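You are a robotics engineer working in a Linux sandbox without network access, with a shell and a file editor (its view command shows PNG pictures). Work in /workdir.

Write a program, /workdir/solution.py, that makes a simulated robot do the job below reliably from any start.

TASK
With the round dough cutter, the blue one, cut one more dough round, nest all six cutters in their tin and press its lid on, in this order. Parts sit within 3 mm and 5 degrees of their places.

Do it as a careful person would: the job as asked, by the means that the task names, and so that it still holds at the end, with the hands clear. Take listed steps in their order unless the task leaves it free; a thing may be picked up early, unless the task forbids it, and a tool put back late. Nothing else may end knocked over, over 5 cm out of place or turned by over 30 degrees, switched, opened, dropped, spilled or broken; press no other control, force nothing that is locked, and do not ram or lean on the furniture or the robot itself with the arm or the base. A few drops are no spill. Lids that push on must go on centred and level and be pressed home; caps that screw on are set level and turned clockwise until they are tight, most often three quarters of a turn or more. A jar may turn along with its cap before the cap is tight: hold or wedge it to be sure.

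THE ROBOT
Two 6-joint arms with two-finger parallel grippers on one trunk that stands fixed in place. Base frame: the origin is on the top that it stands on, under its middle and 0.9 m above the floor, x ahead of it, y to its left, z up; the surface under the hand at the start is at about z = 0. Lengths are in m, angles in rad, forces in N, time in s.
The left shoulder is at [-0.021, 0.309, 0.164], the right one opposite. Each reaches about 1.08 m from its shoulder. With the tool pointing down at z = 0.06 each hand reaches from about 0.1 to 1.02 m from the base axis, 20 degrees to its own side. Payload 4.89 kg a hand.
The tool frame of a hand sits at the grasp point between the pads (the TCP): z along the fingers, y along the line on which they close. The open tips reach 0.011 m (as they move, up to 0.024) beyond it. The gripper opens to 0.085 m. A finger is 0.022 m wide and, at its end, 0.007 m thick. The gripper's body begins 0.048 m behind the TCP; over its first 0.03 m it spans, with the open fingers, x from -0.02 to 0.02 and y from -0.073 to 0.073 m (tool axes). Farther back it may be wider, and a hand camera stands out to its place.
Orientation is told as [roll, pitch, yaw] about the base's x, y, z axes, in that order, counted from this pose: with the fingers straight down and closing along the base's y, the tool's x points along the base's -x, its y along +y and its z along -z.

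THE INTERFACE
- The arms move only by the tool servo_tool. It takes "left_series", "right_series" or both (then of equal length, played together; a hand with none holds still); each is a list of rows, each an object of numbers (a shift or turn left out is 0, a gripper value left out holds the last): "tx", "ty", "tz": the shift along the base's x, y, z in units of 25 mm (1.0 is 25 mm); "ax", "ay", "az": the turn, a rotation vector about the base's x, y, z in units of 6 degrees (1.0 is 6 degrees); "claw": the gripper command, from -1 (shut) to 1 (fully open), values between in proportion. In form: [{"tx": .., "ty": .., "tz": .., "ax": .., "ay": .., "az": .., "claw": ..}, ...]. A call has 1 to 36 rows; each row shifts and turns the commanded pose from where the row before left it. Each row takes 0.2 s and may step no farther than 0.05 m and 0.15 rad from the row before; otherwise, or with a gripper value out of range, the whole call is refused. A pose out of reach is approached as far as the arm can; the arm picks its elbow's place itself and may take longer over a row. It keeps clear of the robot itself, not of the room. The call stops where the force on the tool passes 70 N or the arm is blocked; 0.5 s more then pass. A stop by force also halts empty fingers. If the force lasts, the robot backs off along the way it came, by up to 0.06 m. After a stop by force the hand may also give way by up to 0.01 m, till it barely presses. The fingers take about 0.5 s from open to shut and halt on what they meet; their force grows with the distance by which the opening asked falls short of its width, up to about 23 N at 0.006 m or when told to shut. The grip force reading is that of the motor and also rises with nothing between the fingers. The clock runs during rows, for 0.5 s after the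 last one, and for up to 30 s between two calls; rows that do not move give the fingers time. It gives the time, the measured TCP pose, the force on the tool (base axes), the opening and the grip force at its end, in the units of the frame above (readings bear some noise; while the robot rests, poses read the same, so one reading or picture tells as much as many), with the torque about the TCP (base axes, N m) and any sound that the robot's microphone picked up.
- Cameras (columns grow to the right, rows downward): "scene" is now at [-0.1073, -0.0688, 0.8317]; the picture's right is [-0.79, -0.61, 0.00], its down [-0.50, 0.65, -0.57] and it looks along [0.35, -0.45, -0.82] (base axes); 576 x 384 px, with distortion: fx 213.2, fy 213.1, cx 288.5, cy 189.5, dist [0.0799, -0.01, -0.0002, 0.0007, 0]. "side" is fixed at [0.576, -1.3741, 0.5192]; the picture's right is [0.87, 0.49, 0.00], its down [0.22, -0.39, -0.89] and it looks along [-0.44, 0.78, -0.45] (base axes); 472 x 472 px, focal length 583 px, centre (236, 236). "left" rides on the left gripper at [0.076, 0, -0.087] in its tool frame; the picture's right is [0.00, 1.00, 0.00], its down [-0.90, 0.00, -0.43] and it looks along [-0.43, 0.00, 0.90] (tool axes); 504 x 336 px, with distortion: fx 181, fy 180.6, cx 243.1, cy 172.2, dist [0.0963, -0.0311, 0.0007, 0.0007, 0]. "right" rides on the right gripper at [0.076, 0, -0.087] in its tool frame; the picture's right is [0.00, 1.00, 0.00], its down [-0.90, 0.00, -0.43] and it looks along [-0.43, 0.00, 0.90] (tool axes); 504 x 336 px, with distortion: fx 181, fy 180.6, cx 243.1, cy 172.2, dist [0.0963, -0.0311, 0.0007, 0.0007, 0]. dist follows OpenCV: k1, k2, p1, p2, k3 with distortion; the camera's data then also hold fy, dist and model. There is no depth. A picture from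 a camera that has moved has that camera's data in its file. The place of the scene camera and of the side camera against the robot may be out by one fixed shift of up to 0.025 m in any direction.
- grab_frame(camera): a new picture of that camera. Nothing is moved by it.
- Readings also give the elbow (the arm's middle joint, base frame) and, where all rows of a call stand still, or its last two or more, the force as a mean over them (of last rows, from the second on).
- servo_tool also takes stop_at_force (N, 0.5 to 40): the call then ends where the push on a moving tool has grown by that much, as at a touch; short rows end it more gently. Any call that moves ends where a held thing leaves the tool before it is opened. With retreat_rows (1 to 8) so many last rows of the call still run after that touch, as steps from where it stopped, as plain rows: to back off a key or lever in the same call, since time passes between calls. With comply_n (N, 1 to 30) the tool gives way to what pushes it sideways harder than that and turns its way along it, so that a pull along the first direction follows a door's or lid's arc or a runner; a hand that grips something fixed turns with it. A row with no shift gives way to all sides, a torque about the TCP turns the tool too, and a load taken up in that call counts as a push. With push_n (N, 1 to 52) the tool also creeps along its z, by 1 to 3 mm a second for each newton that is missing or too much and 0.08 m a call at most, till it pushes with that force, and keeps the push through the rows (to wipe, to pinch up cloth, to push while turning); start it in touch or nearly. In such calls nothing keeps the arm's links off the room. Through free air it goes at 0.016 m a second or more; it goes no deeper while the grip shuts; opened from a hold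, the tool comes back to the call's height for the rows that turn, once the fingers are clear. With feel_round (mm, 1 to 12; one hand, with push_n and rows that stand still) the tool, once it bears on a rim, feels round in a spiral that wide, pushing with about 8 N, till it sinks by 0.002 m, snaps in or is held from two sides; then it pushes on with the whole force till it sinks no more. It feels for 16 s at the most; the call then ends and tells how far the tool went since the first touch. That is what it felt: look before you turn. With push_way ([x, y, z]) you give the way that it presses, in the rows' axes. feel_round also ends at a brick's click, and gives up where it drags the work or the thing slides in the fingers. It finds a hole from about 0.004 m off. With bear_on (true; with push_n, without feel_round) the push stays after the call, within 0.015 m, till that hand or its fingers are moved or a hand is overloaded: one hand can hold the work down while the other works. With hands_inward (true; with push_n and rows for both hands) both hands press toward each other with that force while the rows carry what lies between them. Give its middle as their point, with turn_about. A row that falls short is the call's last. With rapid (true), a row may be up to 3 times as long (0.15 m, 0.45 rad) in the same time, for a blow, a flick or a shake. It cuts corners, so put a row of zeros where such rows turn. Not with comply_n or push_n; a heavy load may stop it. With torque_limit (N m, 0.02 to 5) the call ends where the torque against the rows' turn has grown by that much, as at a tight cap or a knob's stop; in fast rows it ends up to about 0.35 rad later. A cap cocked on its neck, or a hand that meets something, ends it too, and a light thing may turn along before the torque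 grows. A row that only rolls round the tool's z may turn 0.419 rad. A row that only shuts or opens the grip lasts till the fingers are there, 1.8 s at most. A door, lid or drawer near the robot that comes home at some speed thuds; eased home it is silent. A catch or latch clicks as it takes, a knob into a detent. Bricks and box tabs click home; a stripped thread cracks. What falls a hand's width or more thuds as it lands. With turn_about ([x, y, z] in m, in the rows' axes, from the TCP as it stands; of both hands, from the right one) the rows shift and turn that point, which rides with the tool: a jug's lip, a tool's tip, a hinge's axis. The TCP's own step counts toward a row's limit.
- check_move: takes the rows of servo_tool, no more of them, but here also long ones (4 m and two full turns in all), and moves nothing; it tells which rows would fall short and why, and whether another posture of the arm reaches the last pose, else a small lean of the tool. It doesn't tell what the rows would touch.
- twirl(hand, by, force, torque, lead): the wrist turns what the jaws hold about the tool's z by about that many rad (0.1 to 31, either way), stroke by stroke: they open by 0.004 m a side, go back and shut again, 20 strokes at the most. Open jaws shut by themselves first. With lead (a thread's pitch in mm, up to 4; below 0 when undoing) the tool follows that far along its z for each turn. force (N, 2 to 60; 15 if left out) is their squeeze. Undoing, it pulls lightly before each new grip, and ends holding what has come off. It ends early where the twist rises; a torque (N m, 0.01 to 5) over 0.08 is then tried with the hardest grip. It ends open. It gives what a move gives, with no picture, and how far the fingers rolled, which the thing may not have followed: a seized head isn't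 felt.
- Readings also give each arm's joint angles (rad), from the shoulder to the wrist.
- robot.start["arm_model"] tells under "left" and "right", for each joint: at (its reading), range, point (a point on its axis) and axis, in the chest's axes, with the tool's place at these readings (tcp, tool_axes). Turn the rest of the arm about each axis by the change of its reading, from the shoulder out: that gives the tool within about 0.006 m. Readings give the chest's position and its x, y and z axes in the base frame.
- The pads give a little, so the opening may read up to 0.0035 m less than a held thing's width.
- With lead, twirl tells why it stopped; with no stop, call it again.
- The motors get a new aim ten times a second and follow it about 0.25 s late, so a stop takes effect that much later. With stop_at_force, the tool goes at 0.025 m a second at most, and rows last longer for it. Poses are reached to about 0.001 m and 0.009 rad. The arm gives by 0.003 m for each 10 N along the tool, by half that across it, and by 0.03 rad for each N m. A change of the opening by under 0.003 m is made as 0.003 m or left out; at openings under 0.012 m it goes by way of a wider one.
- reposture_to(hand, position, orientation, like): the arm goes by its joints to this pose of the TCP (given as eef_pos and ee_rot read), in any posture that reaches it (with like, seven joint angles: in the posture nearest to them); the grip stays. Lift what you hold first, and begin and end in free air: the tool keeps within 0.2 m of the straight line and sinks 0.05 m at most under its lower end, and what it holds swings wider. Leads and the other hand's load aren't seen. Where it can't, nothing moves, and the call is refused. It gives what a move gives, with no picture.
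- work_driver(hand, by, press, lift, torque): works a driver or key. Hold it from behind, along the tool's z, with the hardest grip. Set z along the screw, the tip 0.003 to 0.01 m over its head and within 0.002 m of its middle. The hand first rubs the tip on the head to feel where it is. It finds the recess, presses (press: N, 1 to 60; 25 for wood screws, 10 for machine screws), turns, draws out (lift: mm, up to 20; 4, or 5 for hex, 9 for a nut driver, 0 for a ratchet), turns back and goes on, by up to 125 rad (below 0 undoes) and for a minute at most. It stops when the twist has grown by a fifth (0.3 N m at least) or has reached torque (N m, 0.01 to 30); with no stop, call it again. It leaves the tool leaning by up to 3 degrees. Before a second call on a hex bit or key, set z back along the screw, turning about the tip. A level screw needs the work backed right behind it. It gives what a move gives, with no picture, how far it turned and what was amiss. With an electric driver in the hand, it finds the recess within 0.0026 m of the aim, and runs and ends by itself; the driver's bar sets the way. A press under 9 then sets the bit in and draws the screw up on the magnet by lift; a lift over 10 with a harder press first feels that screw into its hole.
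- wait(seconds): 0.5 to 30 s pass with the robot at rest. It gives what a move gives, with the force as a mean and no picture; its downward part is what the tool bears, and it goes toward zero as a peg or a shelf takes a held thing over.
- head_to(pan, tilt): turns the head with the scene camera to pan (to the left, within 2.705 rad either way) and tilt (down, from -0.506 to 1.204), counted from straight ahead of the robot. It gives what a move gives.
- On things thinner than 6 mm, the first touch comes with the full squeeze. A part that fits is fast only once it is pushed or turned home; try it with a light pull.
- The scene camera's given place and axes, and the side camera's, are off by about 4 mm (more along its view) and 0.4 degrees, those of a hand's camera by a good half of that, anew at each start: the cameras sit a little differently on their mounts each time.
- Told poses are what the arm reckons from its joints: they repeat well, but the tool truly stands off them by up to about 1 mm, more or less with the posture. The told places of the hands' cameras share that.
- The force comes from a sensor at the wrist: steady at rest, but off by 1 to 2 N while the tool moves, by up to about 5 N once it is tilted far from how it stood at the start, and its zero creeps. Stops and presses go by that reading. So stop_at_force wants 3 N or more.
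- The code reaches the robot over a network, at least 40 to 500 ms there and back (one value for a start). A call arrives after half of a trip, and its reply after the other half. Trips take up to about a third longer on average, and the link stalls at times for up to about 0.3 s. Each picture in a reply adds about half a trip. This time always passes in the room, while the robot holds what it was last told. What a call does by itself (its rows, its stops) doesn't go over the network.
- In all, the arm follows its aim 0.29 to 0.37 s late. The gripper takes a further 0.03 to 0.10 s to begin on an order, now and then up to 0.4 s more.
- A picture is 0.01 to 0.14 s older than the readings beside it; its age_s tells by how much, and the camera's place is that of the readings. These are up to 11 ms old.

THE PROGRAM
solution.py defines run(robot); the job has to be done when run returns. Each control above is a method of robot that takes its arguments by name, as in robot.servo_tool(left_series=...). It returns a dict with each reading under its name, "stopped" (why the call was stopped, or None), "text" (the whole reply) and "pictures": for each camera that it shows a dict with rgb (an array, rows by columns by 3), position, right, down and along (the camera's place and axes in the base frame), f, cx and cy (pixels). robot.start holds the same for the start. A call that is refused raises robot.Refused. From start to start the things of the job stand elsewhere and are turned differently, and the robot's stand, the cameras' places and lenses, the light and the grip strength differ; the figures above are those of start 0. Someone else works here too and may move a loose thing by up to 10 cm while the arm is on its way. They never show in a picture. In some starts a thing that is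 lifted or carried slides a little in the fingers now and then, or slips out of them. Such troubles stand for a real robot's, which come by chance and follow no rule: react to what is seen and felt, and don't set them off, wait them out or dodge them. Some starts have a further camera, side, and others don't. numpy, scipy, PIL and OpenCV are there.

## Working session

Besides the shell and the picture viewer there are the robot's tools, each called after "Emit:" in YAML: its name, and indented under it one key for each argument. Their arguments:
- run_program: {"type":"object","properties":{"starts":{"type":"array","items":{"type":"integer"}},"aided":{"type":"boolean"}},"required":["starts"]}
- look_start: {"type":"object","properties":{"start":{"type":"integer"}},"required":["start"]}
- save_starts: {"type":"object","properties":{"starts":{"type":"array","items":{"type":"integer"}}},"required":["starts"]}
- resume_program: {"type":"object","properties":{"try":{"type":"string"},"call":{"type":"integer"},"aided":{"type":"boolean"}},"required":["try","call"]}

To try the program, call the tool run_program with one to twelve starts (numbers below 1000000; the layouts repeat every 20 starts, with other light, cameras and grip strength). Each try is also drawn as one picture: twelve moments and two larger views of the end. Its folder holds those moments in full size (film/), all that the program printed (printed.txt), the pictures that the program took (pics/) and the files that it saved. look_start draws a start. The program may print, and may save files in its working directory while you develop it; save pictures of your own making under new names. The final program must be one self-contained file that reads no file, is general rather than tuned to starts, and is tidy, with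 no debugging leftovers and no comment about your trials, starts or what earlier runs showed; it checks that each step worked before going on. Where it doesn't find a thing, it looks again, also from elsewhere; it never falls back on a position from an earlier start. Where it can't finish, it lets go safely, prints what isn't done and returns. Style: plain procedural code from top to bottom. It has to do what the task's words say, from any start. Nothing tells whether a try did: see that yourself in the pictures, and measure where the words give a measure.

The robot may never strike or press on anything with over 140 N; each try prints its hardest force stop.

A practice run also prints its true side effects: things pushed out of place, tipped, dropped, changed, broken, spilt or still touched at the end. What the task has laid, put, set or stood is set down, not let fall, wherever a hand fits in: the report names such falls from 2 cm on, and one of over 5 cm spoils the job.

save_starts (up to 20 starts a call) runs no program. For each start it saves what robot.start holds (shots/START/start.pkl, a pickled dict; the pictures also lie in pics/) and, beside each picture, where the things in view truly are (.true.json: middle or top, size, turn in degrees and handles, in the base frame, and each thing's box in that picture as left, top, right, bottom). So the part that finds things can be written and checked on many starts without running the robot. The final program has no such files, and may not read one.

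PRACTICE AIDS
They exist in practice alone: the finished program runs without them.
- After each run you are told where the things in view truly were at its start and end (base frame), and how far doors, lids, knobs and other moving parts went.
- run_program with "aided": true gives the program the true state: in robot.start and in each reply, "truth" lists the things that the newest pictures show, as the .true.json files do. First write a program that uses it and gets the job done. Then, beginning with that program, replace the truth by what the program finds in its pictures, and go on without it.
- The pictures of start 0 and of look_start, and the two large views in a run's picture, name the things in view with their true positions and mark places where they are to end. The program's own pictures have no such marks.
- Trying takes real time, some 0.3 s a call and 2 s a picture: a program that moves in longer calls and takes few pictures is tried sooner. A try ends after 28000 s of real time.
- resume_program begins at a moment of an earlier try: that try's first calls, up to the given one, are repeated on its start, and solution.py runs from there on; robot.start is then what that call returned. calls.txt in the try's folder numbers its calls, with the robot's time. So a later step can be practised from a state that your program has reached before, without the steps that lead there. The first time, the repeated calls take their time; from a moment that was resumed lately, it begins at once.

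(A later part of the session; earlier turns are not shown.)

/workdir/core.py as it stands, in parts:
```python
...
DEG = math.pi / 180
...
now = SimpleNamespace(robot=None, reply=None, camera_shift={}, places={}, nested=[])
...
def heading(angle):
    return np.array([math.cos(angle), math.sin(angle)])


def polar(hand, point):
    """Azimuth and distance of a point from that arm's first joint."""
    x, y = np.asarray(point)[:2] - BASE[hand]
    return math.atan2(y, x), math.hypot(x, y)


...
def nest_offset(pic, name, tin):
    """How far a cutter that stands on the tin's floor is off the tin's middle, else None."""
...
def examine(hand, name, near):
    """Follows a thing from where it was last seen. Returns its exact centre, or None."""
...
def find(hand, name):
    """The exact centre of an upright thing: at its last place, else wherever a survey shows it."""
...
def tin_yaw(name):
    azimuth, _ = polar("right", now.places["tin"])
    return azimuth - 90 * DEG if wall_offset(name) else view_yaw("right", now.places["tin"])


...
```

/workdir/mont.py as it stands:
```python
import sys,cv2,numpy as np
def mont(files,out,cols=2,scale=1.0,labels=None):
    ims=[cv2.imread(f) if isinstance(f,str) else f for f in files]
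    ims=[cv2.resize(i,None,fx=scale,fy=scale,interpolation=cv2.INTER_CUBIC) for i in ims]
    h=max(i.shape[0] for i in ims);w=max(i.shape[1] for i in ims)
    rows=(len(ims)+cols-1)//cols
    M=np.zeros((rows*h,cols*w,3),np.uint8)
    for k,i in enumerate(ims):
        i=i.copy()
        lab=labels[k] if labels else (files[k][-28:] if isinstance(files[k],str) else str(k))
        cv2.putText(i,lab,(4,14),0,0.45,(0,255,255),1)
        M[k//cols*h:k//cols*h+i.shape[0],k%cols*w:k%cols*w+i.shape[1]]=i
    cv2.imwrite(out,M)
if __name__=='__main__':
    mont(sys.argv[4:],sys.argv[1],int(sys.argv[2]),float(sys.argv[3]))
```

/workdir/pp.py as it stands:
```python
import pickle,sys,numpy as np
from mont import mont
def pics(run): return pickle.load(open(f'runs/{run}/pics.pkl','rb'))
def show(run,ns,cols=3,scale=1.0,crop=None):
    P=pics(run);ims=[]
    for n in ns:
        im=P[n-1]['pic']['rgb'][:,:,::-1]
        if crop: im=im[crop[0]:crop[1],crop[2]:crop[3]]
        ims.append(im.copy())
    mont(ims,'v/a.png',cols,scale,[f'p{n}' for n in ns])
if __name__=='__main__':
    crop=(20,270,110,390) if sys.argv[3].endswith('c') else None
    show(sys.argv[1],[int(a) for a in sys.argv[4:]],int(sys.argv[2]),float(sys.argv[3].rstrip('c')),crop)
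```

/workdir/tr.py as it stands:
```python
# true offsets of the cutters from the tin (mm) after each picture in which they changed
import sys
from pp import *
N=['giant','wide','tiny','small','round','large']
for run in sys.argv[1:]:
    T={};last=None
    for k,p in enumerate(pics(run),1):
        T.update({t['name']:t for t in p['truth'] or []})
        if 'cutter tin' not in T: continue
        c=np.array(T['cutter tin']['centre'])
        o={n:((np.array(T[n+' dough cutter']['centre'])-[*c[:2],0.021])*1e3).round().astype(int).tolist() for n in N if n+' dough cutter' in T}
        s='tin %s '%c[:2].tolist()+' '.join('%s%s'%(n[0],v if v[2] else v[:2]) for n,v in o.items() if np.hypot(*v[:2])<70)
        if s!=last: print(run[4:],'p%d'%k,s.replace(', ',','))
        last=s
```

Emit:
run_program:
  starts: [101,103,105,106,107,108,109,110,111]
  aided: true

```text
start 101: the program ran to its end; ended at 257 s after 158 calls; force stops 0; side effects: none; picture: runs/022_start101/film.png
truly, at the start (base frame, m): round dough cutter middle [0.301, -0.232, 0.025], turned -94.0 degrees; dough sheet middle [0.389, -0.266, 0.004]; cutter tin middle [0.183, -0.681, 0.022], turned -94.0 degrees; giant dough cutter middle [0.026, -0.779, 0.017], turned 158.0 degrees; wide dough cutter middle [0.162, -0.815, 0.017], turned -90.0 degrees; large dough cutter middle [0.277, -0.885, 0.017], turned -29.0 degrees; small dough cutter middle [0.298, -0.721, 0.017], turned -145.0 degrees; tiny dough cutter middle [0.348, -0.653, 0.017], turned 91.0 degrees; cutter tin lid middle [0.055, -0.974, 0.019], turned 114.0 degrees; silicone baking mat middle [0.45, -0.25, 0.0], its own corners [[0.199, 0.1, 0.0], [0.199, -0.6, 0.0], [0.702, -0.6, 0.0], [0.702, 0.1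, 0.0]], 99% lying open; rolling pin middle [0.43, 0.19, 0.028], turned 2.0 degrees; serving plate middle [0.45, -0.83, 0.01], turned -90.0 degrees; mug middle [0.51, -0.985, 0.048], turned -150.0 degrees; kitchen scale middle [0.32, -1.07, 0.009], turned -90.0 degrees; dough round middle [0.274, -0.304, 0.006]; kettle lid middle [0.715, -1.017, 0.215], turned to -0.0 degrees (shut 0.0, open 82.0)
truly, at the end (base frame, m): round dough cutter middle [0.182, -0.683, 0.021], turned -171.0 degrees; dough sheet middle [0.389, -0.266, 0.005]; cutter tin middle [0.182, -0.682, 0.022], turned -94.0 degrees; giant dough cutter middle [0.181, -0.683, 0.021], turned -170.0 degrees; wide dough cutter middle [0.182, -0.683, 0.021], turned -79.0 degrees; large dough cutter middle [0.182, -0.683, 0.021], turned -28.0 degrees; small dough cutter middle [0.182, -0.683, 0.021], turned -161.0 degrees; tiny dough cutter middle [0.183, -0.683, 0.021], turned 65.0 degrees; cutter tin lid middle [0.182, -0.682, 0.053], turned 139.0 degrees; rolling pin middle [0.43, 0.19, 0.028], turned 2.0 degrees; serving plate middle [0.45, -0.83, 0.01], turned -90.0 degrees; dough round middle [0.284, -0.364, 0.005]; dough scrap middle [0.252, -0.345, 0.004]; dough round middle [0.273, -0.305, 0.006]; artificial mandarin plant middle [0.569, -0.517, 0.119], turned -40.0 degrees
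truly, parts that move: kettle lid turns from 0 (shut) to 82 (open) degrees: -0 at the start, -0 to -0 on the way, -0 at the end; kitchen scale tare button slides from 0 (shut) to 2 (open) mm: -0 at the start, -0 to -0 on the way, -0 at the end; pan cupboard door turns from 0 (shut) to 108 (open) degrees: 0 at the start, 0 to 0 on the way, 0 at the end
Done: a round is cut, the six cutters are nested and the lid is on.

start 103: the program ran to its end; ended at 28 s after 22 calls; force stops 0; side effects: none; picture: runs/022_start103/film.png
truly, at the start (base frame, m): round dough cutter middle [0.302, -0.232, 0.025], turned -83.0 degrees; dough sheet middle [0.389, -0.266, 0.004]; cutter tin middle [0.191, -0.674, 0.022], turned -88.0 degrees; giant dough cutter middle [0.018, -0.818, 0.017], turned -157.0 degrees; wide dough cutter middle [0.162, -0.815, 0.017], turned -90.0 degrees; large dough cutter middle [0.272, -0.88, 0.017], turned -21.0 degrees; small dough cutter middle [0.306, -0.767, 0.017], turned -170.0 degrees; tiny dough cutter middle [0.327, -0.686, 0.017], turned -166.0 degrees; cutter tin lid middle [0.039, -1.018, 0.019], turned 4.0 degrees; serving plate middle [0.45, -0.83, 0.01], turned -90.0 degrees; mug middle [0.51, -0.985, 0.048], turned -150.0 degrees; rolling pin middle [0.43, 0.19, 0.028], turned 2.0 degrees; silicone baking mat middle [0.45, -0.25, 0.0], its own corners [[0.199, 0.1, 0.0], [0.199, -0.6, 0.0], [0.702, -0.6, 0.0], [0.702, 0.1, 0.0]], 99% lying open; kitchen scale middle [0.32, -1.07, 0.009], turned -90.0 degrees; measuring jug middle [0.64, -0.815, 0.073], turned -120.0 degrees; kettle lid middle [0.715, -1.017, 0.215], turned to -0.0 degrees (shut 0.0, open 82.0)
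truly, at the end (base frame, m): round dough cutter middle [0.302, -0.232, 0.025], turned -83.0 degrees; dough sheet middle [0.389, -0.266, 0.004]; cutter tin middle [0.191, -0.674, 0.022], turned -88.0 degrees; giant dough cutter middle [0.018, -0.818, 0.017], turned -157.0 degrees; wide dough cutter middle [0.162, -0.815, 0.017], turned -90.0 degrees; large dough cutter middle [0.272, -0.88, 0.017], turned -21.0 degrees; small dough cutter middle [0.306, -0.767, 0.017], turned -170.0 degrees; tiny dough cutter middle [0.327, -0.686, 0.017], turned -166.0 degrees; cutter tin lid middle [0.039, -1.018, 0.019], turned 4.0 degrees; dough round middle [0.274, -0.304, 0.006]; silicone baking mat middle [0.45, -0.25, 0.0], its own corners [[0.199, 0.1, 0.0], [0.199, -0.6, 0.0], [0.702, -0.6, 0.0], [0.702, 0.1, 0.0]], 99% lying open; dough round middle [0.284, -0.364, 0.005]; dough scrap middle [0.252, -0.345, 0.004]; artificial mandarin plant middle [0.569, -0.517, 0.119], turned -40.0 degrees
truly, parts that move: kettle lid turns from 0 (shut) to 82 (open) degrees: -0 at the start, -0 to -0 on the way, -0 at the end
Not finished: no round is cut, no cutter is nested and the lid is not on

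start 105: the program ran to its end; ended at 234 s after 169 calls; force stops 0; side effects: none; picture: runs/022_start105/film.png
truly, at the start (base frame, m): round dough cutter middle [0.309, -0.228, 0.025], turned -88.0 degrees; dough sheet middle [0.389, -0.266, 0.004]; cutter tin middle [0.188, -0.675, 0.022], turned -90.0 degrees; giant dough cutter middle [0.023, -0.631, 0.017], turned 42.0 degrees; wide dough cutter middle [0.162, -0.815, 0.017], turned -90.0 degrees; large dough cutter middle [0.281, -0.879, 0.017], turned -28.0 degrees; small dough cutter middle [0.296, -0.767, 0.017], turned -60.0 degrees; tiny dough cutter middle [0.307, -0.691, 0.017], turned -80.0 degrees; cutter tin lid middle [0.079, -0.982, 0.019], turned 176.0 degrees; serving plate middle [0.45, -0.83, 0.01], turned -90.0 degrees; mug middle [0.51, -0.985, 0.048], turned -150.0 degrees; kitchen scale middle [0.32, -1.07, 0.009], turned -90.0 degrees; rolling pin middle [0.43, 0.19, 0.028], turned 2.0 degrees; kitchen scale tare button middle [0.234, -1.125, 0.019], slid to -0.0 (shut 0.0, open 0.002); silicone baking mat middle [0.45, -0.25, 0.0], its own corners [[0.199, 0.1, 0.0], [0.198, -0.6, 0.0], [0.701, -0.6, 0.0], [0.702, 0.1, 0.0]], 99% lying open; measuring jug middle [0.64, -0.815, 0.073], turned -120.0 degrees
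truly, at the end (base frame, m): round dough cutter middle [0.187, -0.675, 0.021], turned -156.0 degrees; dough sheet middle [0.389, -0.265, 0.005]; cutter tin middle [0.189, -0.674, 0.022], turned -90.0 degrees; giant dough cutter middle [0.188, -0.674, 0.021], turned 79.0 degrees; wide dough cutter middle [0.188, -0.674, 0.021], turned -77.0 degrees; large dough cutter middle [0.188, -0.673, 0.021], turned -26.0 degrees; small dough cutter middle [0.187, -0.674, 0.021], turned -69.0 degrees; tiny dough cutter middle [0.188, -0.673, 0.021], turned -96.0 degrees; cutter tin lid middle [0.189, -0.674, 0.053], turned -154.0 degrees; rolling pin middle [0.43, 0.19, 0.028], turned 2.0 degrees; serving plate middle [0.45, -0.83, 0.01], turned -90.0 degrees; dough round middle [0.284, -0.364, 0.005]; dough scrap middle [0.253, -0.345, 0.004]; dough round middle [0.274, -0.303, 0.006]; artificial mandarin plant middle [0.568, -0.518, 0.119], turned -40.0 degrees
truly, parts that move: kitchen scale tare button slides from 0 (shut) to 2 (open) mm: -0 at the start, -0 to -0 on the way, -0 at the end; pan cupboard door turns from 0 (shut) to 108 (open) degrees: 0 at the start, 0 to 0 on the way, 0 at the end
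Done: a round is cut, the six cutters are nested and the lid is on.

start 106: the program ran to its end; ended at 260 s after 161 calls; force stops 0; side effects: none; picture: runs/022_start106/film.png
truly, at the start (base frame, m): round dough cutter middle [0.305, -0.232, 0.025], turned -86.0 degrees; dough sheet middle [0.389, -0.266, 0.004]; cutter tin middle [0.182, -0.681, 0.022], turned -85.0 degrees; giant dough cutter middle [0.0, -0.649, 0.017], turned 166.0 degrees; wide dough cutter middle [0.162, -0.815, 0.017], turned -90.0 degrees; large dough cutter middle [0.27, -0.883, 0.017], turned -53.0 degrees; small dough cutter middle [0.289, -0.752, 0.017], turned -69.0 degrees; tiny dough cutter middle [0.346, -0.671, 0.017], turned -31.0 degrees; cutter tin lid middle [0.076, -0.951, 0.019], turned 98.0 degrees; serving plate middle [0.45, -0.83, 0.01], turned -90.0 degrees; mug middle [0.51, -0.985, 0.048], turned -150.0 degrees; kitchen scale middle [0.32, -1.07, 0.009], turned -90.0 degrees; kitchen scale tare button middle [0.234, -1.125, 0.019], slid to -0.0 (shut 0.0, open 0.002); measuring jug middle [0.64, -0.815, 0.073], turned -120.0 degrees; rolling pin middle [0.43, 0.19, 0.028], turned 2.0 degrees; kettle switch middle [0.606, -1.032, 0.038], turned to -0.0 degrees (shut 0.0, open 14.0)
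truly, at the end (base frame, m): round dough cutter middle [0.182, -0.682, 0.021], turned -165.0 degrees; dough sheet middle [0.389, -0.266, 0.005]; cutter tin middle [0.183, -0.681, 0.022], turned -85.0 degrees; giant dough cutter middle [0.183, -0.681, 0.021], turned -154.0 degrees; wide dough cutter middle [0.183, -0.681, 0.021], turned -79.0 degrees; large dough cutter middle [0.181, -0.682, 0.021], turned -53.0 degrees; small dough cutter middle [0.183, -0.682, 0.021], turned -79.0 degrees; tiny dough cutter middle [0.181, -0.681, 0.021], turned -55.0 degrees; cutter tin lid middle [0.183, -0.681, 0.053], turned 128.0 degrees; rolling pin middle [0.43, 0.19, 0.028], turned 2.0 degrees; serving plate middle [0.45, -0.83, 0.01], turned -90.0 degrees; dough round middle [0.284, -0.364, 0.005]; dough scrap middle [0.252, -0.345, 0.004]; dough round middle [0.274, -0.304, 0.006]; artificial mandarin plant middle [0.568, -0.518, 0.119], turned -40.0 degrees
truly, parts that move: kitchen scale tare button slides from 0 (shut) to 2 (open) mm: -0 at the start, -0 to -0 on the way, -0 at the end; kettle switch turns from 0 (shut) to 14 (open) degrees: -0 at the start, -0 to -0 on the way, -0 at the end; pan cupboard door turns from 0 (shut) to 108 (open) degrees: 0 at the start, 0 to 0 on the way, 0 at the end
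Done: a round is cut, the six cutters are nested and the lid is on.

start 107: the program ran to its end; ended at 289 s after 197 calls; force stops 0; side effects: none; picture: runs/022_start107/film.png
truly, at the start (base frame, m): round dough cutter middle [0.302, -0.232, 0.025], turned -83.0 degrees; dough sheet middle [0.389, -0.266, 0.004]; cutter tin middle [0.188, -0.675, 0.022], turned -90.0 degrees; giant dough cutter middle [0.005, -0.733, 0.017], turned 117.0 degrees; wide dough cutter middle [0.162, -0.815, 0.017], turned -90.0 degrees; large dough cutter middle [0.284, -0.851, 0.017], turned 1.0 degrees; small dough cutter middle [0.29, -0.757, 0.017], turned -69.0 degrees; tiny dough cutter middle [0.368, -0.684, 0.017], turned 156.0 degrees; cutter tin lid middle [0.055, -1.062, 0.019], turned -73.0 degrees; serving plate middle [0.45, -0.83, 0.01], turned -90.0 degrees; mug middle [0.51, -0.985, 0.048], turned -150.0 degrees; kitchen scale middle [0.32, -1.07, 0.009], turned -90.0 degrees; kitchen scale tare button middle [0.234, -1.125, 0.019], slid to -0.0 (shut 0.0, open 0.002); kettle switch middle [0.606, -1.032, 0.038], turned to -0.0 degrees (shut 0.0, open 14.0); measuring jug middle [0.64, -0.815, 0.073], turned -120.0 degrees; sponge middle [0.515, -1.12, 0.016]
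truly, at the end (base frame, m): round dough cutter middle [0.19, -0.679, 0.021], turned -161.0 degrees; dough sheet middle [0.389, -0.266, 0.005]; cutter tin middle [0.189, -0.678, 0.022], turned -90.0 degrees; giant dough cutter middle [0.19, -0.679, 0.021], turned 153.0 degrees; wide dough cutter middle [0.19, -0.679, 0.021], turned -77.0 degrees; large dough cutter middle [0.189, -0.679, 0.021], turned 1.0 degrees; small dough cutter middle [0.19, -0.679, 0.021], turned -77.0 degrees; tiny dough cutter middle [0.189, -0.679, 0.021], turned 133.0 degrees; cutter tin lid middle [0.189, -0.678, 0.053], turned -45.0 degrees; rolling pin middle [0.43, 0.19, 0.028], turned 2.0 degrees; serving plate middle [0.45, -0.83, 0.01], turned -90.0 degrees; dough round middle [0.284, -0.364, 0.005]; dough scrap middle [0.253, -0.345, 0.004]; dough round middle [0.274, -0.304, 0.006]; artificial mandarin plant middle [0.568, -0.518, 0.119], turned -40.0 degrees
truly, parts that move: kitchen scale tare button slides from 0 (shut) to 2 (open) mm: -0 at the start, -0 to -0 on the way, -0 at the end; kettle switch turns from 0 (shut) to 14 (open) degrees: -0 at the start, -0 to -0 on the way, -0 at the end
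Done: a round is cut, the six cutters are nested and the lid is on.

start 108: the program ran to its end; ended at 257 s after 162 calls; force stops 0; side effects: none; picture: runs/022_start108/film.png
truly, at the start (base frame, m): round dough cutter middle [0.302, -0.232, 0.025], turned -83.0 degrees; dough sheet middle [0.389, -0.266, 0.004]; cutter tin middle [0.188, -0.675, 0.022], turned -90.0 degrees; giant dough cutter middle [-0.005, -0.731, 0.017], turned -75.0 degrees; wide dough cutter middle [0.16, -0.811, 0.017], turned -83.0 degrees; large dough cutter middle [0.222, -0.923, 0.017], turned -174.0 degrees; small dough cutter middle [0.291, -0.709, 0.017], turned -91.0 degrees; tiny dough cutter middle [0.355, -0.643, 0.017], turned 70.0 degrees; cutter tin lid middle [0.093, -1.065, 0.019], turned -14.0 degrees; serving plate middle [0.45, -0.83, 0.01], turned -90.0 degrees; mug middle [0.51, -0.985, 0.048], turned -150.0 degrees; kitchen scale middle [0.32, -1.07, 0.009], turned -90.0 degrees; silicone baking mat middle [0.45, -0.25, 0.0], its own corners [[0.199, 0.1, 0.0], [0.198, -0.6, 0.0], [0.701, -0.6, 0.0], [0.702, 0.1, 0.0]], 99% lying open; kitchen scale tare button middle [0.234, -1.125, 0.019], slid to -0.0 (shut 0.0, open 0.002); rolling pin middle [0.43, 0.19, 0.028], turned 2.0 degrees; measuring jug middle [0.64, -0.815, 0.073], turned -120.0 degrees
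truly, at the end (base frame, m): round dough cutter middle [0.187, -0.675, 0.021], turned -161.0 degrees; dough sheet middle [0.389, -0.266, 0.005]; cutter tin middle [0.189, -0.675, 0.022], turned -90.0 degrees; giant dough cutter middle [0.188, -0.676, 0.021], turned -36.0 degrees; wide dough cutter middle [0.188, -0.676, 0.021], turned -70.0 degrees; large dough cutter middle [0.189, -0.675, 0.021], turned -165.0 degrees; small dough cutter middle [0.188, -0.675, 0.021], turned -72.0 degrees; tiny dough cutter middle [0.188, -0.674, 0.021], turned 46.0 degrees; cutter tin lid middle [0.189, -0.675, 0.053], turned 10.0 degrees; rolling pin middle [0.43, 0.19, 0.028], turned 2.0 degrees; serving plate middle [0.45, -0.83, 0.01], turned -90.0 degrees; dough round middle [0.284, -0.364, 0.005]; dough scrap middle [0.252, -0.345, 0.004]; dough round middle [0.273, -0.304, 0.006]; artificial mandarin plant middle [0.568, -0.518, 0.119], turned -40.0 degrees
truly, parts that move: kitchen scale tare button slides from 0 (shut) to 2 (open) mm: -0 at the start, -0 to -0 on the way, -0 at the end
Done: a round is cut, the six cutters are nested and the lid is on.

start 109: the program ran to its end; ended at 291 s after 210 calls; force stops 0; side effects: none; picture: runs/022_start109/film.png
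truly, at the start (base frame, m): round dough cutter middle [0.302, -0.282, 0.025], turned -83.0 degrees; dough sheet middle [0.389, -0.316, 0.004]; cutter tin middle [0.195, -0.728, 0.022], turned -86.0 degrees; giant dough cutter middle [0.019, -0.676, 0.017], turned -68.0 degrees; wide dough cutter middle [0.166, -0.878, 0.017], turned -89.0 degrees; large dough cutter middle [0.285, -0.962, 0.017], turned -12.0 degrees; small dough cutter middle [0.282, -0.842, 0.017], turned 6.0 degrees; tiny dough cutter middle [0.298, -0.68, 0.017], turned -103.0 degrees; cutter tin lid middle [0.08, -1.066, 0.019], turned 95.0 degrees; serving plate middle [0.45, -0.88, 0.01], turned -90.0 degrees; mug middle [0.51, -1.035, 0.048], turned -150.0 degrees; kitchen scale middle [0.32, -1.12, 0.009], turned -90.0 degrees; rolling pin middle [0.43, 0.14, 0.028], turned 2.0 degrees; measuring jug middle [0.64, -0.865, 0.073], turned -120.0 degrees; silicone baking mat middle [0.45, -0.3, 0.0], its own corners [[0.199, 0.05, 0.0], [0.199, -0.65, 0.0], [0.702, -0.65, 0.0], [0.702, 0.05, 0.0]], 99% lying open; kitchen scale tare button middle [0.234, -1.175, 0.019], slid to -0.0 (shut 0.0, open 0.002)
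truly, at the end (base frame, m): round dough cutter middle [0.196, -0.731, 0.021], turned -161.0 degrees; dough sheet middle [0.389, -0.315, 0.005]; cutter tin middle [0.196, -0.731, 0.022], turned -85.0 degrees; giant dough cutter middle [0.196, -0.731, 0.021], turned -37.0 degrees; wide dough cutter middle [0.197, -0.732, 0.021], turned -78.0 degrees; large dough cutter middle [0.196, -0.732, 0.021], turned -12.0 degrees; small dough cutter middle [0.195, -0.732, 0.021], turned 1.0 degrees; tiny dough cutter middle [0.195, -0.732, 0.021], turned -121.0 degrees; cutter tin lid middle [0.196, -0.731, 0.053], turned 117.0 degrees; rolling pin middle [0.43, 0.14, 0.028], turned 2.0 degrees; serving plate middle [0.45, -0.88, 0.01], turned -90.0 degrees; dough round middle [0.284, -0.414, 0.005]; dough scrap middle [0.253, -0.395, 0.004]; dough round middle [0.273, -0.354, 0.006]; artificial mandarin plant middle [0.569, -0.567, 0.119], turned -40.0 degrees; kitchen scale middle [0.32, -1.12, 0.009], turned -90.0 degrees
truly, parts that move: kitchen scale tare button slides from 0 (shut) to 2 (open) mm: -0 at the start, -0 to -0 on the way, -0 at the end
Done: a round is cut, the six cutters are nested and the lid is on.

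start 110: the program ran to its end; ended at 238 s after 165 calls; force stops 0; side effects: none; picture: runs/022_start110/film.png
truly, at the start (base frame, m): round dough cutter middle [0.302, -0.232, 0.025], turned -83.0 degrees; dough sheet middle [0.389, -0.266, 0.004]; cutter tin middle [0.182, -0.683, 0.022], turned -88.0 degrees; giant dough cutter middle [-0.012, -0.727, 0.017], turned 80.0 degrees; wide dough cutter middle [0.162, -0.815, 0.017], turned -90.0 degrees; large dough cutter middle [0.271, -0.867, 0.017], turned -39.0 degrees; small dough cutter middle [0.286, -0.761, 0.017], turned -62.0 degrees; tiny dough cutter middle [0.35, -0.681, 0.017], turned 23.0 degrees; cutter tin lid middle [0.016, -0.992, 0.019], turned -175.0 degrees; serving plate middle [0.45, -0.83, 0.01], turned -90.0 degrees; mug middle [0.51, -0.985, 0.048], turned -150.0 degrees; kitchen scale middle [0.32, -1.07, 0.009], turned -90.0 degrees; rolling pin middle [0.43, 0.19, 0.028], turned 2.0 degrees; silicone baking mat middle [0.45, -0.25, 0.0], its own corners [[0.199, 0.1, 0.0], [0.198, -0.6, 0.0], [0.701, -0.6, 0.0], [0.702, 0.1, 0.0]], 99% lying open; kitchen scale tare button middle [0.234, -1.125, 0.019], slid to -0.0 (shut 0.0, open 0.002); measuring jug middle [0.64, -0.815, 0.073], turned -120.0 degrees
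truly, at the end (base frame, m): round dough cutter middle [0.181, -0.684, 0.021], turned -162.0 degrees; dough sheet middle [0.389, -0.265, 0.005]; cutter tin middle [0.183, -0.683, 0.022], turned -88.0 degrees; giant dough cutter middle [0.183, -0.684, 0.021], turned 118.0 degrees; wide dough cutter middle [0.184, -0.683, 0.021], turned -80.0 degrees; large dough cutter middle [0.182, -0.684, 0.021], turned -40.0 degrees; small dough cutter middle [0.182, -0.683, 0.021], turned -71.0 degrees; tiny dough cutter middle [0.182, -0.683, 0.021], turned 0.0 degrees; cutter tin lid middle [0.183, -0.683, 0.053], turned -146.0 degrees; rolling pin middle [0.43, 0.19, 0.028], turned 2.0 degrees; serving plate middle [0.45, -0.83, 0.01], turned -90.0 degrees; dough round middle [0.284, -0.364, 0.005]; dough scrap middle [0.253, -0.345, 0.004]; dough round middle [0.274, -0.304, 0.006]
truly, parts that move: kitchen scale tare button slides from 0 (shut) to 2 (open) mm: -0 at the start, -0 to -0 on the way, -0 at the end; pan cupboard door turns from 0 (shut) to 108 (open) degrees: 0 at the start, 0 to 0 on the way, 0 at the end
Done: a round is cut, the six cutters are nested and the lid is on.

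start 111: the program ran to its end; ended at 233 s after 164 calls; force stops 0; side effects: none; picture: runs/022_start111/film.png
truly, at the start (base frame, m): round dough cutter middle [0.302, -0.232, 0.025], turned -83.0 degrees; dough sheet middle [0.389, -0.266, 0.004]; cutter tin middle [0.188, -0.675, 0.022], turned -90.0 degrees; giant dough cutter middle [0.035, -0.784, 0.017], turned -79.0 degrees; wide dough cutter middle [0.162, -0.815, 0.017], turned -90.0 degrees; large dough cutter middle [0.282, -0.816, 0.017], turned 121.0 degrees; small dough cutter middle [0.31, -0.703, 0.017], turned -179.0 degrees; tiny dough cutter middle [0.346, -0.634, 0.017], turned 3.0 degrees; cutter tin lid middle [0.096, -1.07, 0.019], turned -43.0 degrees; serving plate middle [0.45, -0.83, 0.01], turned -90.0 degrees; mug middle [0.51, -0.985, 0.048], turned -150.0 degrees; rolling pin middle [0.43, 0.19, 0.028], turned 2.0 degrees; kitchen scale middle [0.32, -1.07, 0.009], turned -90.0 degrees; silicone baking mat middle [0.45, -0.25, 0.0], its own corners [[0.199, 0.1, 0.0], [0.199, -0.6, 0.0], [0.702, -0.6, 0.0], [0.702, 0.1, 0.0]], 99% lying open; measuring jug middle [0.64, -0.815, 0.073], turned -120.0 degrees; kitchen scale tare button middle [0.234, -1.125, 0.019], slid to -0.0 (shut 0.0, open 0.002)
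truly, at the end (base frame, m): round dough cutter middle [0.187, -0.675, 0.021], turned -160.0 degrees; dough sheet middle [0.393, -0.265, 0.005]; cutter tin middle [0.188, -0.675, 0.022], turned -90.0 degrees; giant dough cutter middle [0.187, -0.675, 0.021], turned -48.0 degrees; wide dough cutter middle [0.186, -0.675, 0.021], turned -76.0 degrees; large dough cutter middle [0.188, -0.675, 0.021], turned 119.0 degrees; small dough cutter middle [0.188, -0.675, 0.021], turned 166.0 degrees; tiny dough cutter middle [0.187, -0.675, 0.021], turned -24.0 degrees; cutter tin lid middle [0.188, -0.675, 0.053], turned -19.0 degrees; rolling pin middle [0.43, 0.19, 0.028], turned 2.0 degrees; serving plate middle [0.45, -0.83, 0.01], turned -90.0 degrees; dough round middle [0.287, -0.361, 0.005]; dough scrap middle [0.257, -0.342, 0.004]; dough round middle [0.279, -0.301, 0.006]; artificial mandarin plant middle [0.569, -0.517, 0.119], turned -40.0 degrees
truly, parts that move: kitchen scale tare button slides from 0 (shut) to 2 (open) mm: -0 at the start, -0 to -0 on the way, -0 at the end
Done: a round is cut, the six cutters are nested and the lid is on.
```

```bash
cd /workdir && cat runs/022_start103/log.txt | cut -c1-150 | head -20; python3 pp.py 022_start103 3 0.85 1 2 3
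cat > odd.sh <<'E'
#!/bin/bash
# irregular events of runs
for r in "$@"; do echo "== $r"; grep -E "\-> False|examine.*None|find.*None|left the tool|nudge|regrip|nest_offset.*None|heard|blocked" runs/$r/log.txt | grep -v "heard: snap" | cut -c1-130; done
E
chmod +x odd.sh; ./odd.sh $(ls runs | grep -E "^02[12]_" | grep -v 103)
```

```text
[7 c3 p1] spot round [0.36, -0.27] 0.3000 -> ([0.304, -0.236],0.5201) 
[9 c5 p2] spot round [0.36, -0.27] 0.3000 -> ([0.306, -0.236],0.5652) 
[11 c7 p3] spot round [0.306, -0.236] 0.0400 -> ([0.304, -0.236],0.5460) 
[13 c9 p4] spot round [0.32, -0.12] 0.3000 -> ([0.304, -0.238],0.8565) 
[15 c11 p5] spot round [0.304, -0.238] 0.0400 -> ([0.304, -0.236],0.4426) 
[20 c15 p5] go left [0.3809, -0.4, 0.29] 0.0000 0.2618 0.0850 -> False 
[20 c16 p6] spot round [0.33, -0.4] 0.3000 -> ([0.304, -0.234],0.7921) 
[22 c18 p7] spot round [0.304, -0.234] 0.0400 -> ([0.304, -0.236],0.5384) 
[24 c20 p8] spot round [0.45, -0.15] 0.3000 -> ([0.302, -0.236],0.9121) 
[27 c22 p9] spot round [0.302, -0.236] 0.0400 -> ([0.304, -0.236],0.5514) 
[27 c22 p9] find left round -> None 
== 021_start100
[174 c121 p30] regrip small [0.0019, -0.0008] -> None 
== 021_start102
[13 c7 p1] go left [0.2669, -0.416, 0.29] 0.0000 0.2618 0.0850 -> False 
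[177 c98 p21] nudge giant [-0.0021, -0.0004] 0.0000 -> None 
[236 c140 p33] regrip tiny [-0.0017, 0.0001] -> None 
[272 c165 p40] regrip small [-0.0018, 0.0014] -> None 
== 021_start104
[157 c86 p18] nudge giant [-0.0, -0.0021] 0.0000 -> None 
[171 c95 p20] nudge giant [0.0, -0.0022] 0.0005 -> None 
[184 c103 p22] nudge giant [-0.0001, -0.0018] 0.0010 -> None 
== 022_start101
== 022_start105
[38 c20 p4] press_through [0.3089, -0.2324] 1.7453 -> False 
== 022_start106
== 022_start107
[128 c71 p18] nudge giant [0.0014, -0.0023] 0.0000 -> None 
[143 c82 p20] nudge giant [0.0009, -0.0019] 0.0005 -> None 
== 022_start108
== 022_start109
[115 c67 p16] nudge giant [0.0016, -0.0005] 0.0000 -> None 
[150 c97 p23] nudge wide [0.0018, -0.0013] 0.0000 -> None 
[163 c106 p25] nudge wide [0.0017, -0.0012] 0.0005 -> None 
[177 c117 p27] nudge wide [0.0014, -0.001] 0.0010 -> None 
== 022_start110
== 022_start111
```

View /workdir/v/a.png

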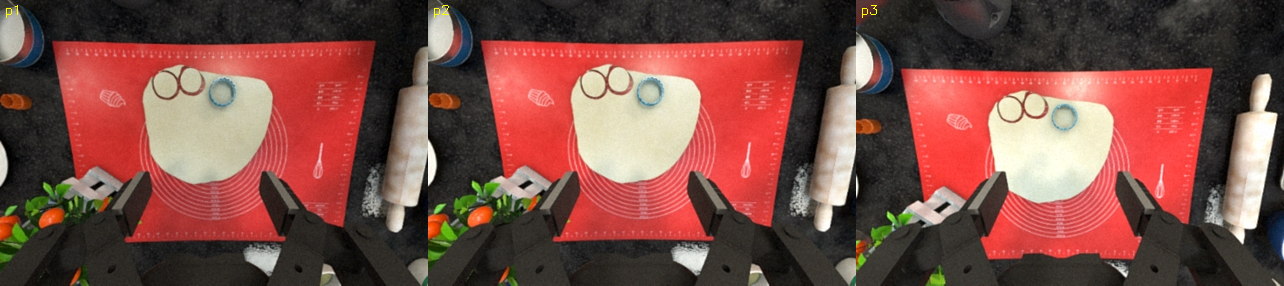

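```bash
cd /workdir && for r in 021_start104 022_start107 022_start109; do python3 tr.py $r | grep -v "t\[" | cut -c1-120; done; grep -v -E "fit_circle|spot |examine|find|measure" runs/022_start109/log.txt | sed -n '/nest giant/,/nest wide/p' | tail -19 | cut -c1-150;  grep -E "feel left|press_th|round_is|fit_circle" runs/022_start105/log.txt | sed -n 8,15p | cut -c1-150
```

```text
start104 p1 tin [0.185,-0.669] 
start104 p16 tin [0.185,-0.669] g[0,0,56]
start104 p17 tin [0.185,-0.669] g[0,-2]
start104 p23 tin [0.185,-0.669] g[0,-1]
start104 p27 tin [0.185,-0.669] g[0,-1] w[0,0,55]
start104 p28 tin [0.185,-0.669] g[0,-2] w[0,-2]
start107 p1 tin [0.188,-0.675] 
start107 p16 tin [0.188,-0.675] g[1,-1,56]
start107 p17 tin [0.188,-0.675] g[1,-2]
start107 p21 tin [0.188,-0.675] g[1,-1]
start107 p25 tin [0.188,-0.675] g[1,-1] w[0,0,48]
start107 p26 tin [0.189,-0.677] g[0,-1] w[1,-1]
start109 p1 tin [0.195,-0.728] 
start109 p14 tin [0.195,-0.728] g[1,0,56]
start109 p15 tin [0.195,-0.728] g[1,-1]
start109 p17 tin [0.195,-0.728] g[0,-1]
start109 p21 tin [0.195,-0.728] g[0,-1] w[0,-1,58]
start109 p22 tin [0.195,-0.729] g[1,0] w[2,-1]
start109 p26 tin [0.195,-0.729] g[1,0] w[1,-1]
[131 c80 p20] holds right 0.0035 -> True w 0.004
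[135 c84 p20] holds right 0.0035 -> True w 0.004
[135 c85 p21] tin_is_there -> True 
[138 c86 p21] feel right [0.2132, -0.7687, 0.0639] -2.7276 0.0000 -> 0.0003 F [-0.3, 0.6, 0.0] z 0.0639
[140 c88 p21] put_in_tin wide [0.1667, -0.8788] 0 -> None 
[141 c91 p23] nest_offset wide [0.1962, -0.7302] -> [0.0018, -0.0013] err [-0.2, -0.3]
[147 c94 p23] feel right [0.1798, -0.7187, 0.0552] -1.1572 0.0000 -> 0.0008 F [-0.6, 0.2, 0.2] z 0.056
[148 c95 p23] feel right [0.1722, -0.7135, 0.0552] -1.1572 0.0000 -> 0.0005 F [-0.2, 0.1, 0.2] z 0.0547
[150 c97 p23] nudge wide [0.0018, -0.0013] 0.0000 -> None 
[154 c100 p25] nest_offset wide [0.1962, -0.7301] -> [0.0017, -0.0012] err [-0.3, -0.2]
[160 c103 p25] feel right [0.1796, -0.7178, 0.0552] -1.1570 0.0000 -> 0.0006 F [-0.5, 0.2, 0.4] z 0.0552
[161 c104 p25] feel right [0.1723, -0.7124, 0.0552] -1.1570 0.0000 -> 0.0006 F [0.0, 0.1, 0.0] z 0.0553
[163 c106 p25] nudge wide [0.0017, -0.0012] 0.0005 -> None 
[166 c109 p27] nest_offset wide [0.1962, -0.7301] -> [0.0014, -0.001] err [0.4, -0.0]
[174 c114 p27] feel right [0.1789, -0.7175, 0.0552] -1.1568 0.0000 -> 0.0009 F [-0.4, 1.0, 0.6] z 0.055
[175 c115 p27] feel right [0.1718, -0.7123, 0.0552] -1.1568 0.0000 -> 0.0012 F [0.1, -0.2, 0.5] z 0.0555
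[177 c117 p27] nudge wide [0.0014, -0.001] 0.0010 -> None 
[180 c120 p29] nest_offset wide [0.1961, -0.7301] -> [0.0013, -0.0009] err [0.3, 0.1]
[180 c120 p29] nest wide -> None 
[19 c13 p4] feel left [0.3089, -0.2324, 0.041] -1.3963 -0.8727 -> 0.0011 F [0.4, -3.7, -1.0] z 0.0421
[37 c19 p4] feel left [0.3089, -0.2324, 0.026] -1.3963 -0.8727 -> 0.0102 F [0.3, -3.3, 1.5] z 0.0362
[38 c20 p4] feel left [0.3089, -0.2324, 0.026] -1.3963 -0.8727 -> 0.0096 F [-2.1, -3.8, 22.0] z 0.0356
[38 c20 p4] press_through [0.3089, -0.2324] 1.7453 -> False 
[59 c30 p4] feel left [0.328, -0.502, 0.033] -1.7453 -0.8727 -> 0.0040 F [-0.3, -3.7, 0.1] z 0.0369
[66 c34 p5] fit_circle [0.3089, -0.2324] 0.0080 0.0290 (0.0070,0.0040,0.0030) 0.0012 -> ([0.3087, -0.2312],0.0270,1.0000) 
[66 c34 p5] round_is_cut [0.3089, -0.2324] -> True 
[81 c43 p8] fit_circle [0.02, -1.014] 0.0100 0.0665 (0.0040,0.0030,0.0030) 0.0010 -> ([0.0212, -1.0133],0.0666,1.0000) 
```

```bash
cd /workdir && cat > st.py <<'E'
# first-placement offsets (measured, true) in the hand's frame at the tin
import sys,re,glob,numpy as np,collections,core
from core import *
R=collections.defaultdict(list)
for f in sorted(sum([glob.glob('runs/%s*/log.txt'%a) for a in sys.argv[1:]],[])):
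    seen=set();L=open(f).read().split('\n')
    for l in L:
        m=re.search(r'nest_offset (\w+) (\[.*?\]) -> (\[.*?\]) err (\[.*?\])',l)
        if m and m[1] not in seen:
            seen.add(m[1]);now.places={'tin':np.array(eval(m[2]))};y=tin_yaw(m[1])
            o=np.array(eval(m[3]))*1e3;t=o-eval(m[4]);M=np.array([heading(y),heading(y+90*DEG)])
            R[m[1],polar('right',now.places['tin'])[1]>0.27].append([*(M@o),*(M@t)])
for k in sorted(R):
    a=np.array(R[k]);print(k,len(a),'mean',a.mean(0).round(1),'sd',a.std(0).round(1),'max',np.hypot(a[:,2],a[:,3]).max().round(1))
E
python3 st.py 017 021 022
```

```text
('giant', False) 4 mean [ 0.9 -0.3  0.6 -0.4] sd [1.  0.6 0.9 0.7] max 2.0
('giant', True) 13 mean [-0.3  0.6 -0.1  0.5] sd [0.8 0.9 0.9 0.9] max 2.2
('large', False) 3 mean [ 1.3 -1.2  1.8 -1. ] sd [0.8 0.1 0.9 0.3] max 3.2
('large', True) 11 mean [-0.1  0.3  0.1  0.4] sd [0.5 0.8 0.5 1.1] max 2.8
('round', False) 3 mean [-0.   0.1  0.2  0.2] sd [1.1 0.6 1.4 0.5] max 2.2
('round', True) 12 mean [-0.2  0.1  0.1  0.1] sd [1.  0.7 0.9 0.8] max 2.2
('small', False) 4 mean [-0.7 -0.3 -0.3 -0.1] sd [1.6 0.4 1.9 0.5] max 2.8
('small', True) 13 mean [-0.2  0.1 -0.1  0.1] sd [0.6 0.8 0.7 0.7] max 1.4
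('tiny', False) 4 mean [-0.4 -0.7 -0.1 -0.2] sd [1.6 0.4 1.7 0.4] max 2.8
('tiny', True) 13 mean [-0.  -0.1  0.2 -0.1] sd [0.5 0.7 0.5 0.6] max 1.0
('wide', False) 4 mean [ 0.3 -0.2 -0.1 -0.2] sd [0.3 0.2 0.3 0.3] max 1.0
('wide', True) 13 mean [-0.3  0.2  0.   0.2] sd [0.8 1.  1.1 0.9] max 2.2
```

```bash
cd /workdir && cat > st2.py <<'E'
import sys,re,glob,numpy as np,collections,core
from core import *
for f in sorted(sum([glob.glob('runs/%s*/log.txt'%a) for a in sys.argv[1:]],[])):
    seen={};L=open(f).read().split('\n')
    for l in L:
        m=re.search(r'nest_offset (\w+) (\[.*?\]) -> (\[.*?\]) err (\[.*?\])',l)
        if m and m[1] not in seen:
            now.places={'tin':np.array(eval(m[2]))};y=tin_yaw('tiny')
            o=np.array(eval(m[3]))*1e3;t=o-eval(m[4]);M=np.array([heading(y),heading(y+90*DEG)])
            seen[m[1]]=(M@o).round(1)
    if seen: print(f[5:-8],'%.2f'%polar('right',now.places['tin'])[1],'  '.join('%s%5.1f%5.1f'%(k[0],*v) for k,v in seen.items()))
E
python3 st2.py 015 017 021 022
```

```text
015_start0 0.29 g  1.5 -0.1  w  1.0  0.7  t  1.2  0.1  s  1.4 -1.2  r -0.0 -0.5
017_start13 0.21 g -0.4 -1.0  w -0.2 -0.7  t -1.5 -0.8  s -1.1 -0.7  r -1.3 -0.3  l  0.2 -1.1
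017_start15 0.21 g  0.6  0.6  w -0.2  0.1  t  2.4 -0.1  s  2.0  0.3  r  1.3  0.9  l  2.0 -1.3
017_start18 0.28 g -1.5 -0.3  w -1.1 -1.1  t  0.6 -0.2  s -0.6 -0.4  r -0.7 -0.1  l  0.1  0.7
017_start2 0.21 g -0.6 -1.4  w -0.5 -0.3  t -1.4 -0.4  s -1.4 -0.4
017_start25 0.29 g -0.7  1.0  w -1.0 -0.3  t -0.1 -0.3  s  0.0  0.1
017_start4 0.28 g -1.5  0.2  w -0.8  1.2  t -0.4 -0.0  s -0.2  0.7  r -1.3 -0.2
021_start100 0.30 g  0.1  0.9  w  0.8  0.2  t -0.4  1.0  s -1.4  1.5  r -0.6  1.4  l -0.6  1.4
021_start102 0.21 g -0.9 -1.9  w  0.0 -0.5  t -1.1 -1.3  s -2.2 -0.6  r -0.0 -0.4  l  1.6 -1.3
021_start104 0.28 g  0.9  1.9  w  0.2  1.3  t  0.3  0.6  s -0.6  1.0  r -0.9  0.4  l -1.0  1.6
022_start101 0.29 g  1.0  0.3  w  0.5  0.8  t -0.4  0.7  s  0.2  0.4  r -0.1  0.4  l -0.2  0.4
022_start105 0.28 g  0.1 -0.2  w  0.6 -0.9  t -0.5 -1.1  s  1.0 -0.6  r  2.1  0.2  l  0.1 -0.7
022_start106 0.29 g -0.8 -0.4  w -1.1 -0.4  t  0.8 -0.8  s -0.4 -0.5  r -0.4 -0.6  l  0.8 -0.6
022_start107 0.29 g -0.2  2.7  w -0.8  1.4  t -0.5  0.4  s -1.2  0.9  r -1.0  1.2  l  0.5  0.8
022_start108 0.28 g  0.5  0.4  w  0.4 -0.1  t -0.7 -1.2  s  0.2 -0.7  r  0.5 -1.5  l -0.8 -0.6
022_start109 0.34 g -1.3  1.1  w -1.1  1.9  t  0.4  0.7  s  0.6  0.7  r -1.0  0.5  l -0.2  1.2
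022_start110 0.29 g -0.5  0.1  w -1.3 -0.3  t -0.2 -0.8  s -0.2 -1.0  r  1.0 -0.2  l  0.0 -0.1
022_start111 0.28 g  0.4 -0.6  w  1.1 -1.1  t  1.0 -0.6  s -0.2 -0.6  r  0.4 -0.5  l -0.2 -0.4
```

```bash
cd /workdir && cat > mv2.py <<'E'
# jumps of job things that were not held, and slides of held things
import sys,glob,os
from pp import *
for run in sorted(os.path.basename(d) for a in sys.argv[1:] for d in glob.glob('runs/%s*'%a)):
    if not os.path.exists(f'runs/{run}/pics.pkl'): continue
    last={};out=[]
    for k,p in enumerate(pics(run),1):
        T={t['name']:t for t in p['truth'] or []}
        for n,t in T.items():
            if 'cutter' not in n: continue
            v=np.array(t['centre'])
            tin=last.get('cutter tin',(0,np.zeros(3)))[1]
            if n in last and np.linalg.norm(v-last[n][1])>0.004 and (n=='cutter tin' or np.linalg.norm(v[:2]-tin[:2])>0.01):
                if not (n.startswith('round') and abs(v[1]+0.48)<0.09 and abs(v[0]-0.33)<0.02): out.append('%s p%d->p%d %s'%(n.replace(' dough cutter',''),last[n][0],k,(v-last[n][1]).round(3).tolist()))
            if t.get('tilt',0)>2: out.append('%s p%d tilt %s z %s'%(n.replace(' dough cutter',''),k,t['tilt'],v[2]))
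            last[n]=(k,v)
    print(run,'; '.join(out))
E
python3 mv2.py 015 017 020 021 022 | cut -c1-300
```

```text
015_start0 
015_start2 
017_start13 large p41 tilt 4 z 0.059
017_start15 
017_start18 
017_start2 
017_start25 wide p16->p17 [-0.065, 0.0, 0.0]
017_start4 round p4->p5 [0.356, -0.154, 0.0]; round p31->p32 [-0.004, 0.042, 0.0]; round p32->p33 [-0.005, 0.03, 0.0]
020_start100 
020_start101 
020_start102 round p4->p5 [0.109, 0.341, 0.007]
020_start103 
020_start104 round p4->p5 [0.106, 0.023, 0.007]
020_start105 
020_start106 
020_start107 
020_start108 
020_start109 
021_start100 
021_start102 round p4->p5 [0.112, 0.342, 0.007]
021_start104 round p4->p5 [0.106, 0.023, 0.007]
022_start101 
022_start103 
022_start105 cutter tin lid p6->p7 [-0.058, -0.032, 0.0]
022_start106 cutter tin lid p6->p7 [-0.062, -0.02, 0.0]; cutter tin lid p7->p8 [-0.017, -0.005, 0.0]
022_start107 
022_start108 
022_start109 
022_start110 
022_start111 cutter tin lid p6->p7 [-0.014, 0.06, 0.0]; cutter tin lid p7->p8 [-0.005, 0.02, 0.0]
```

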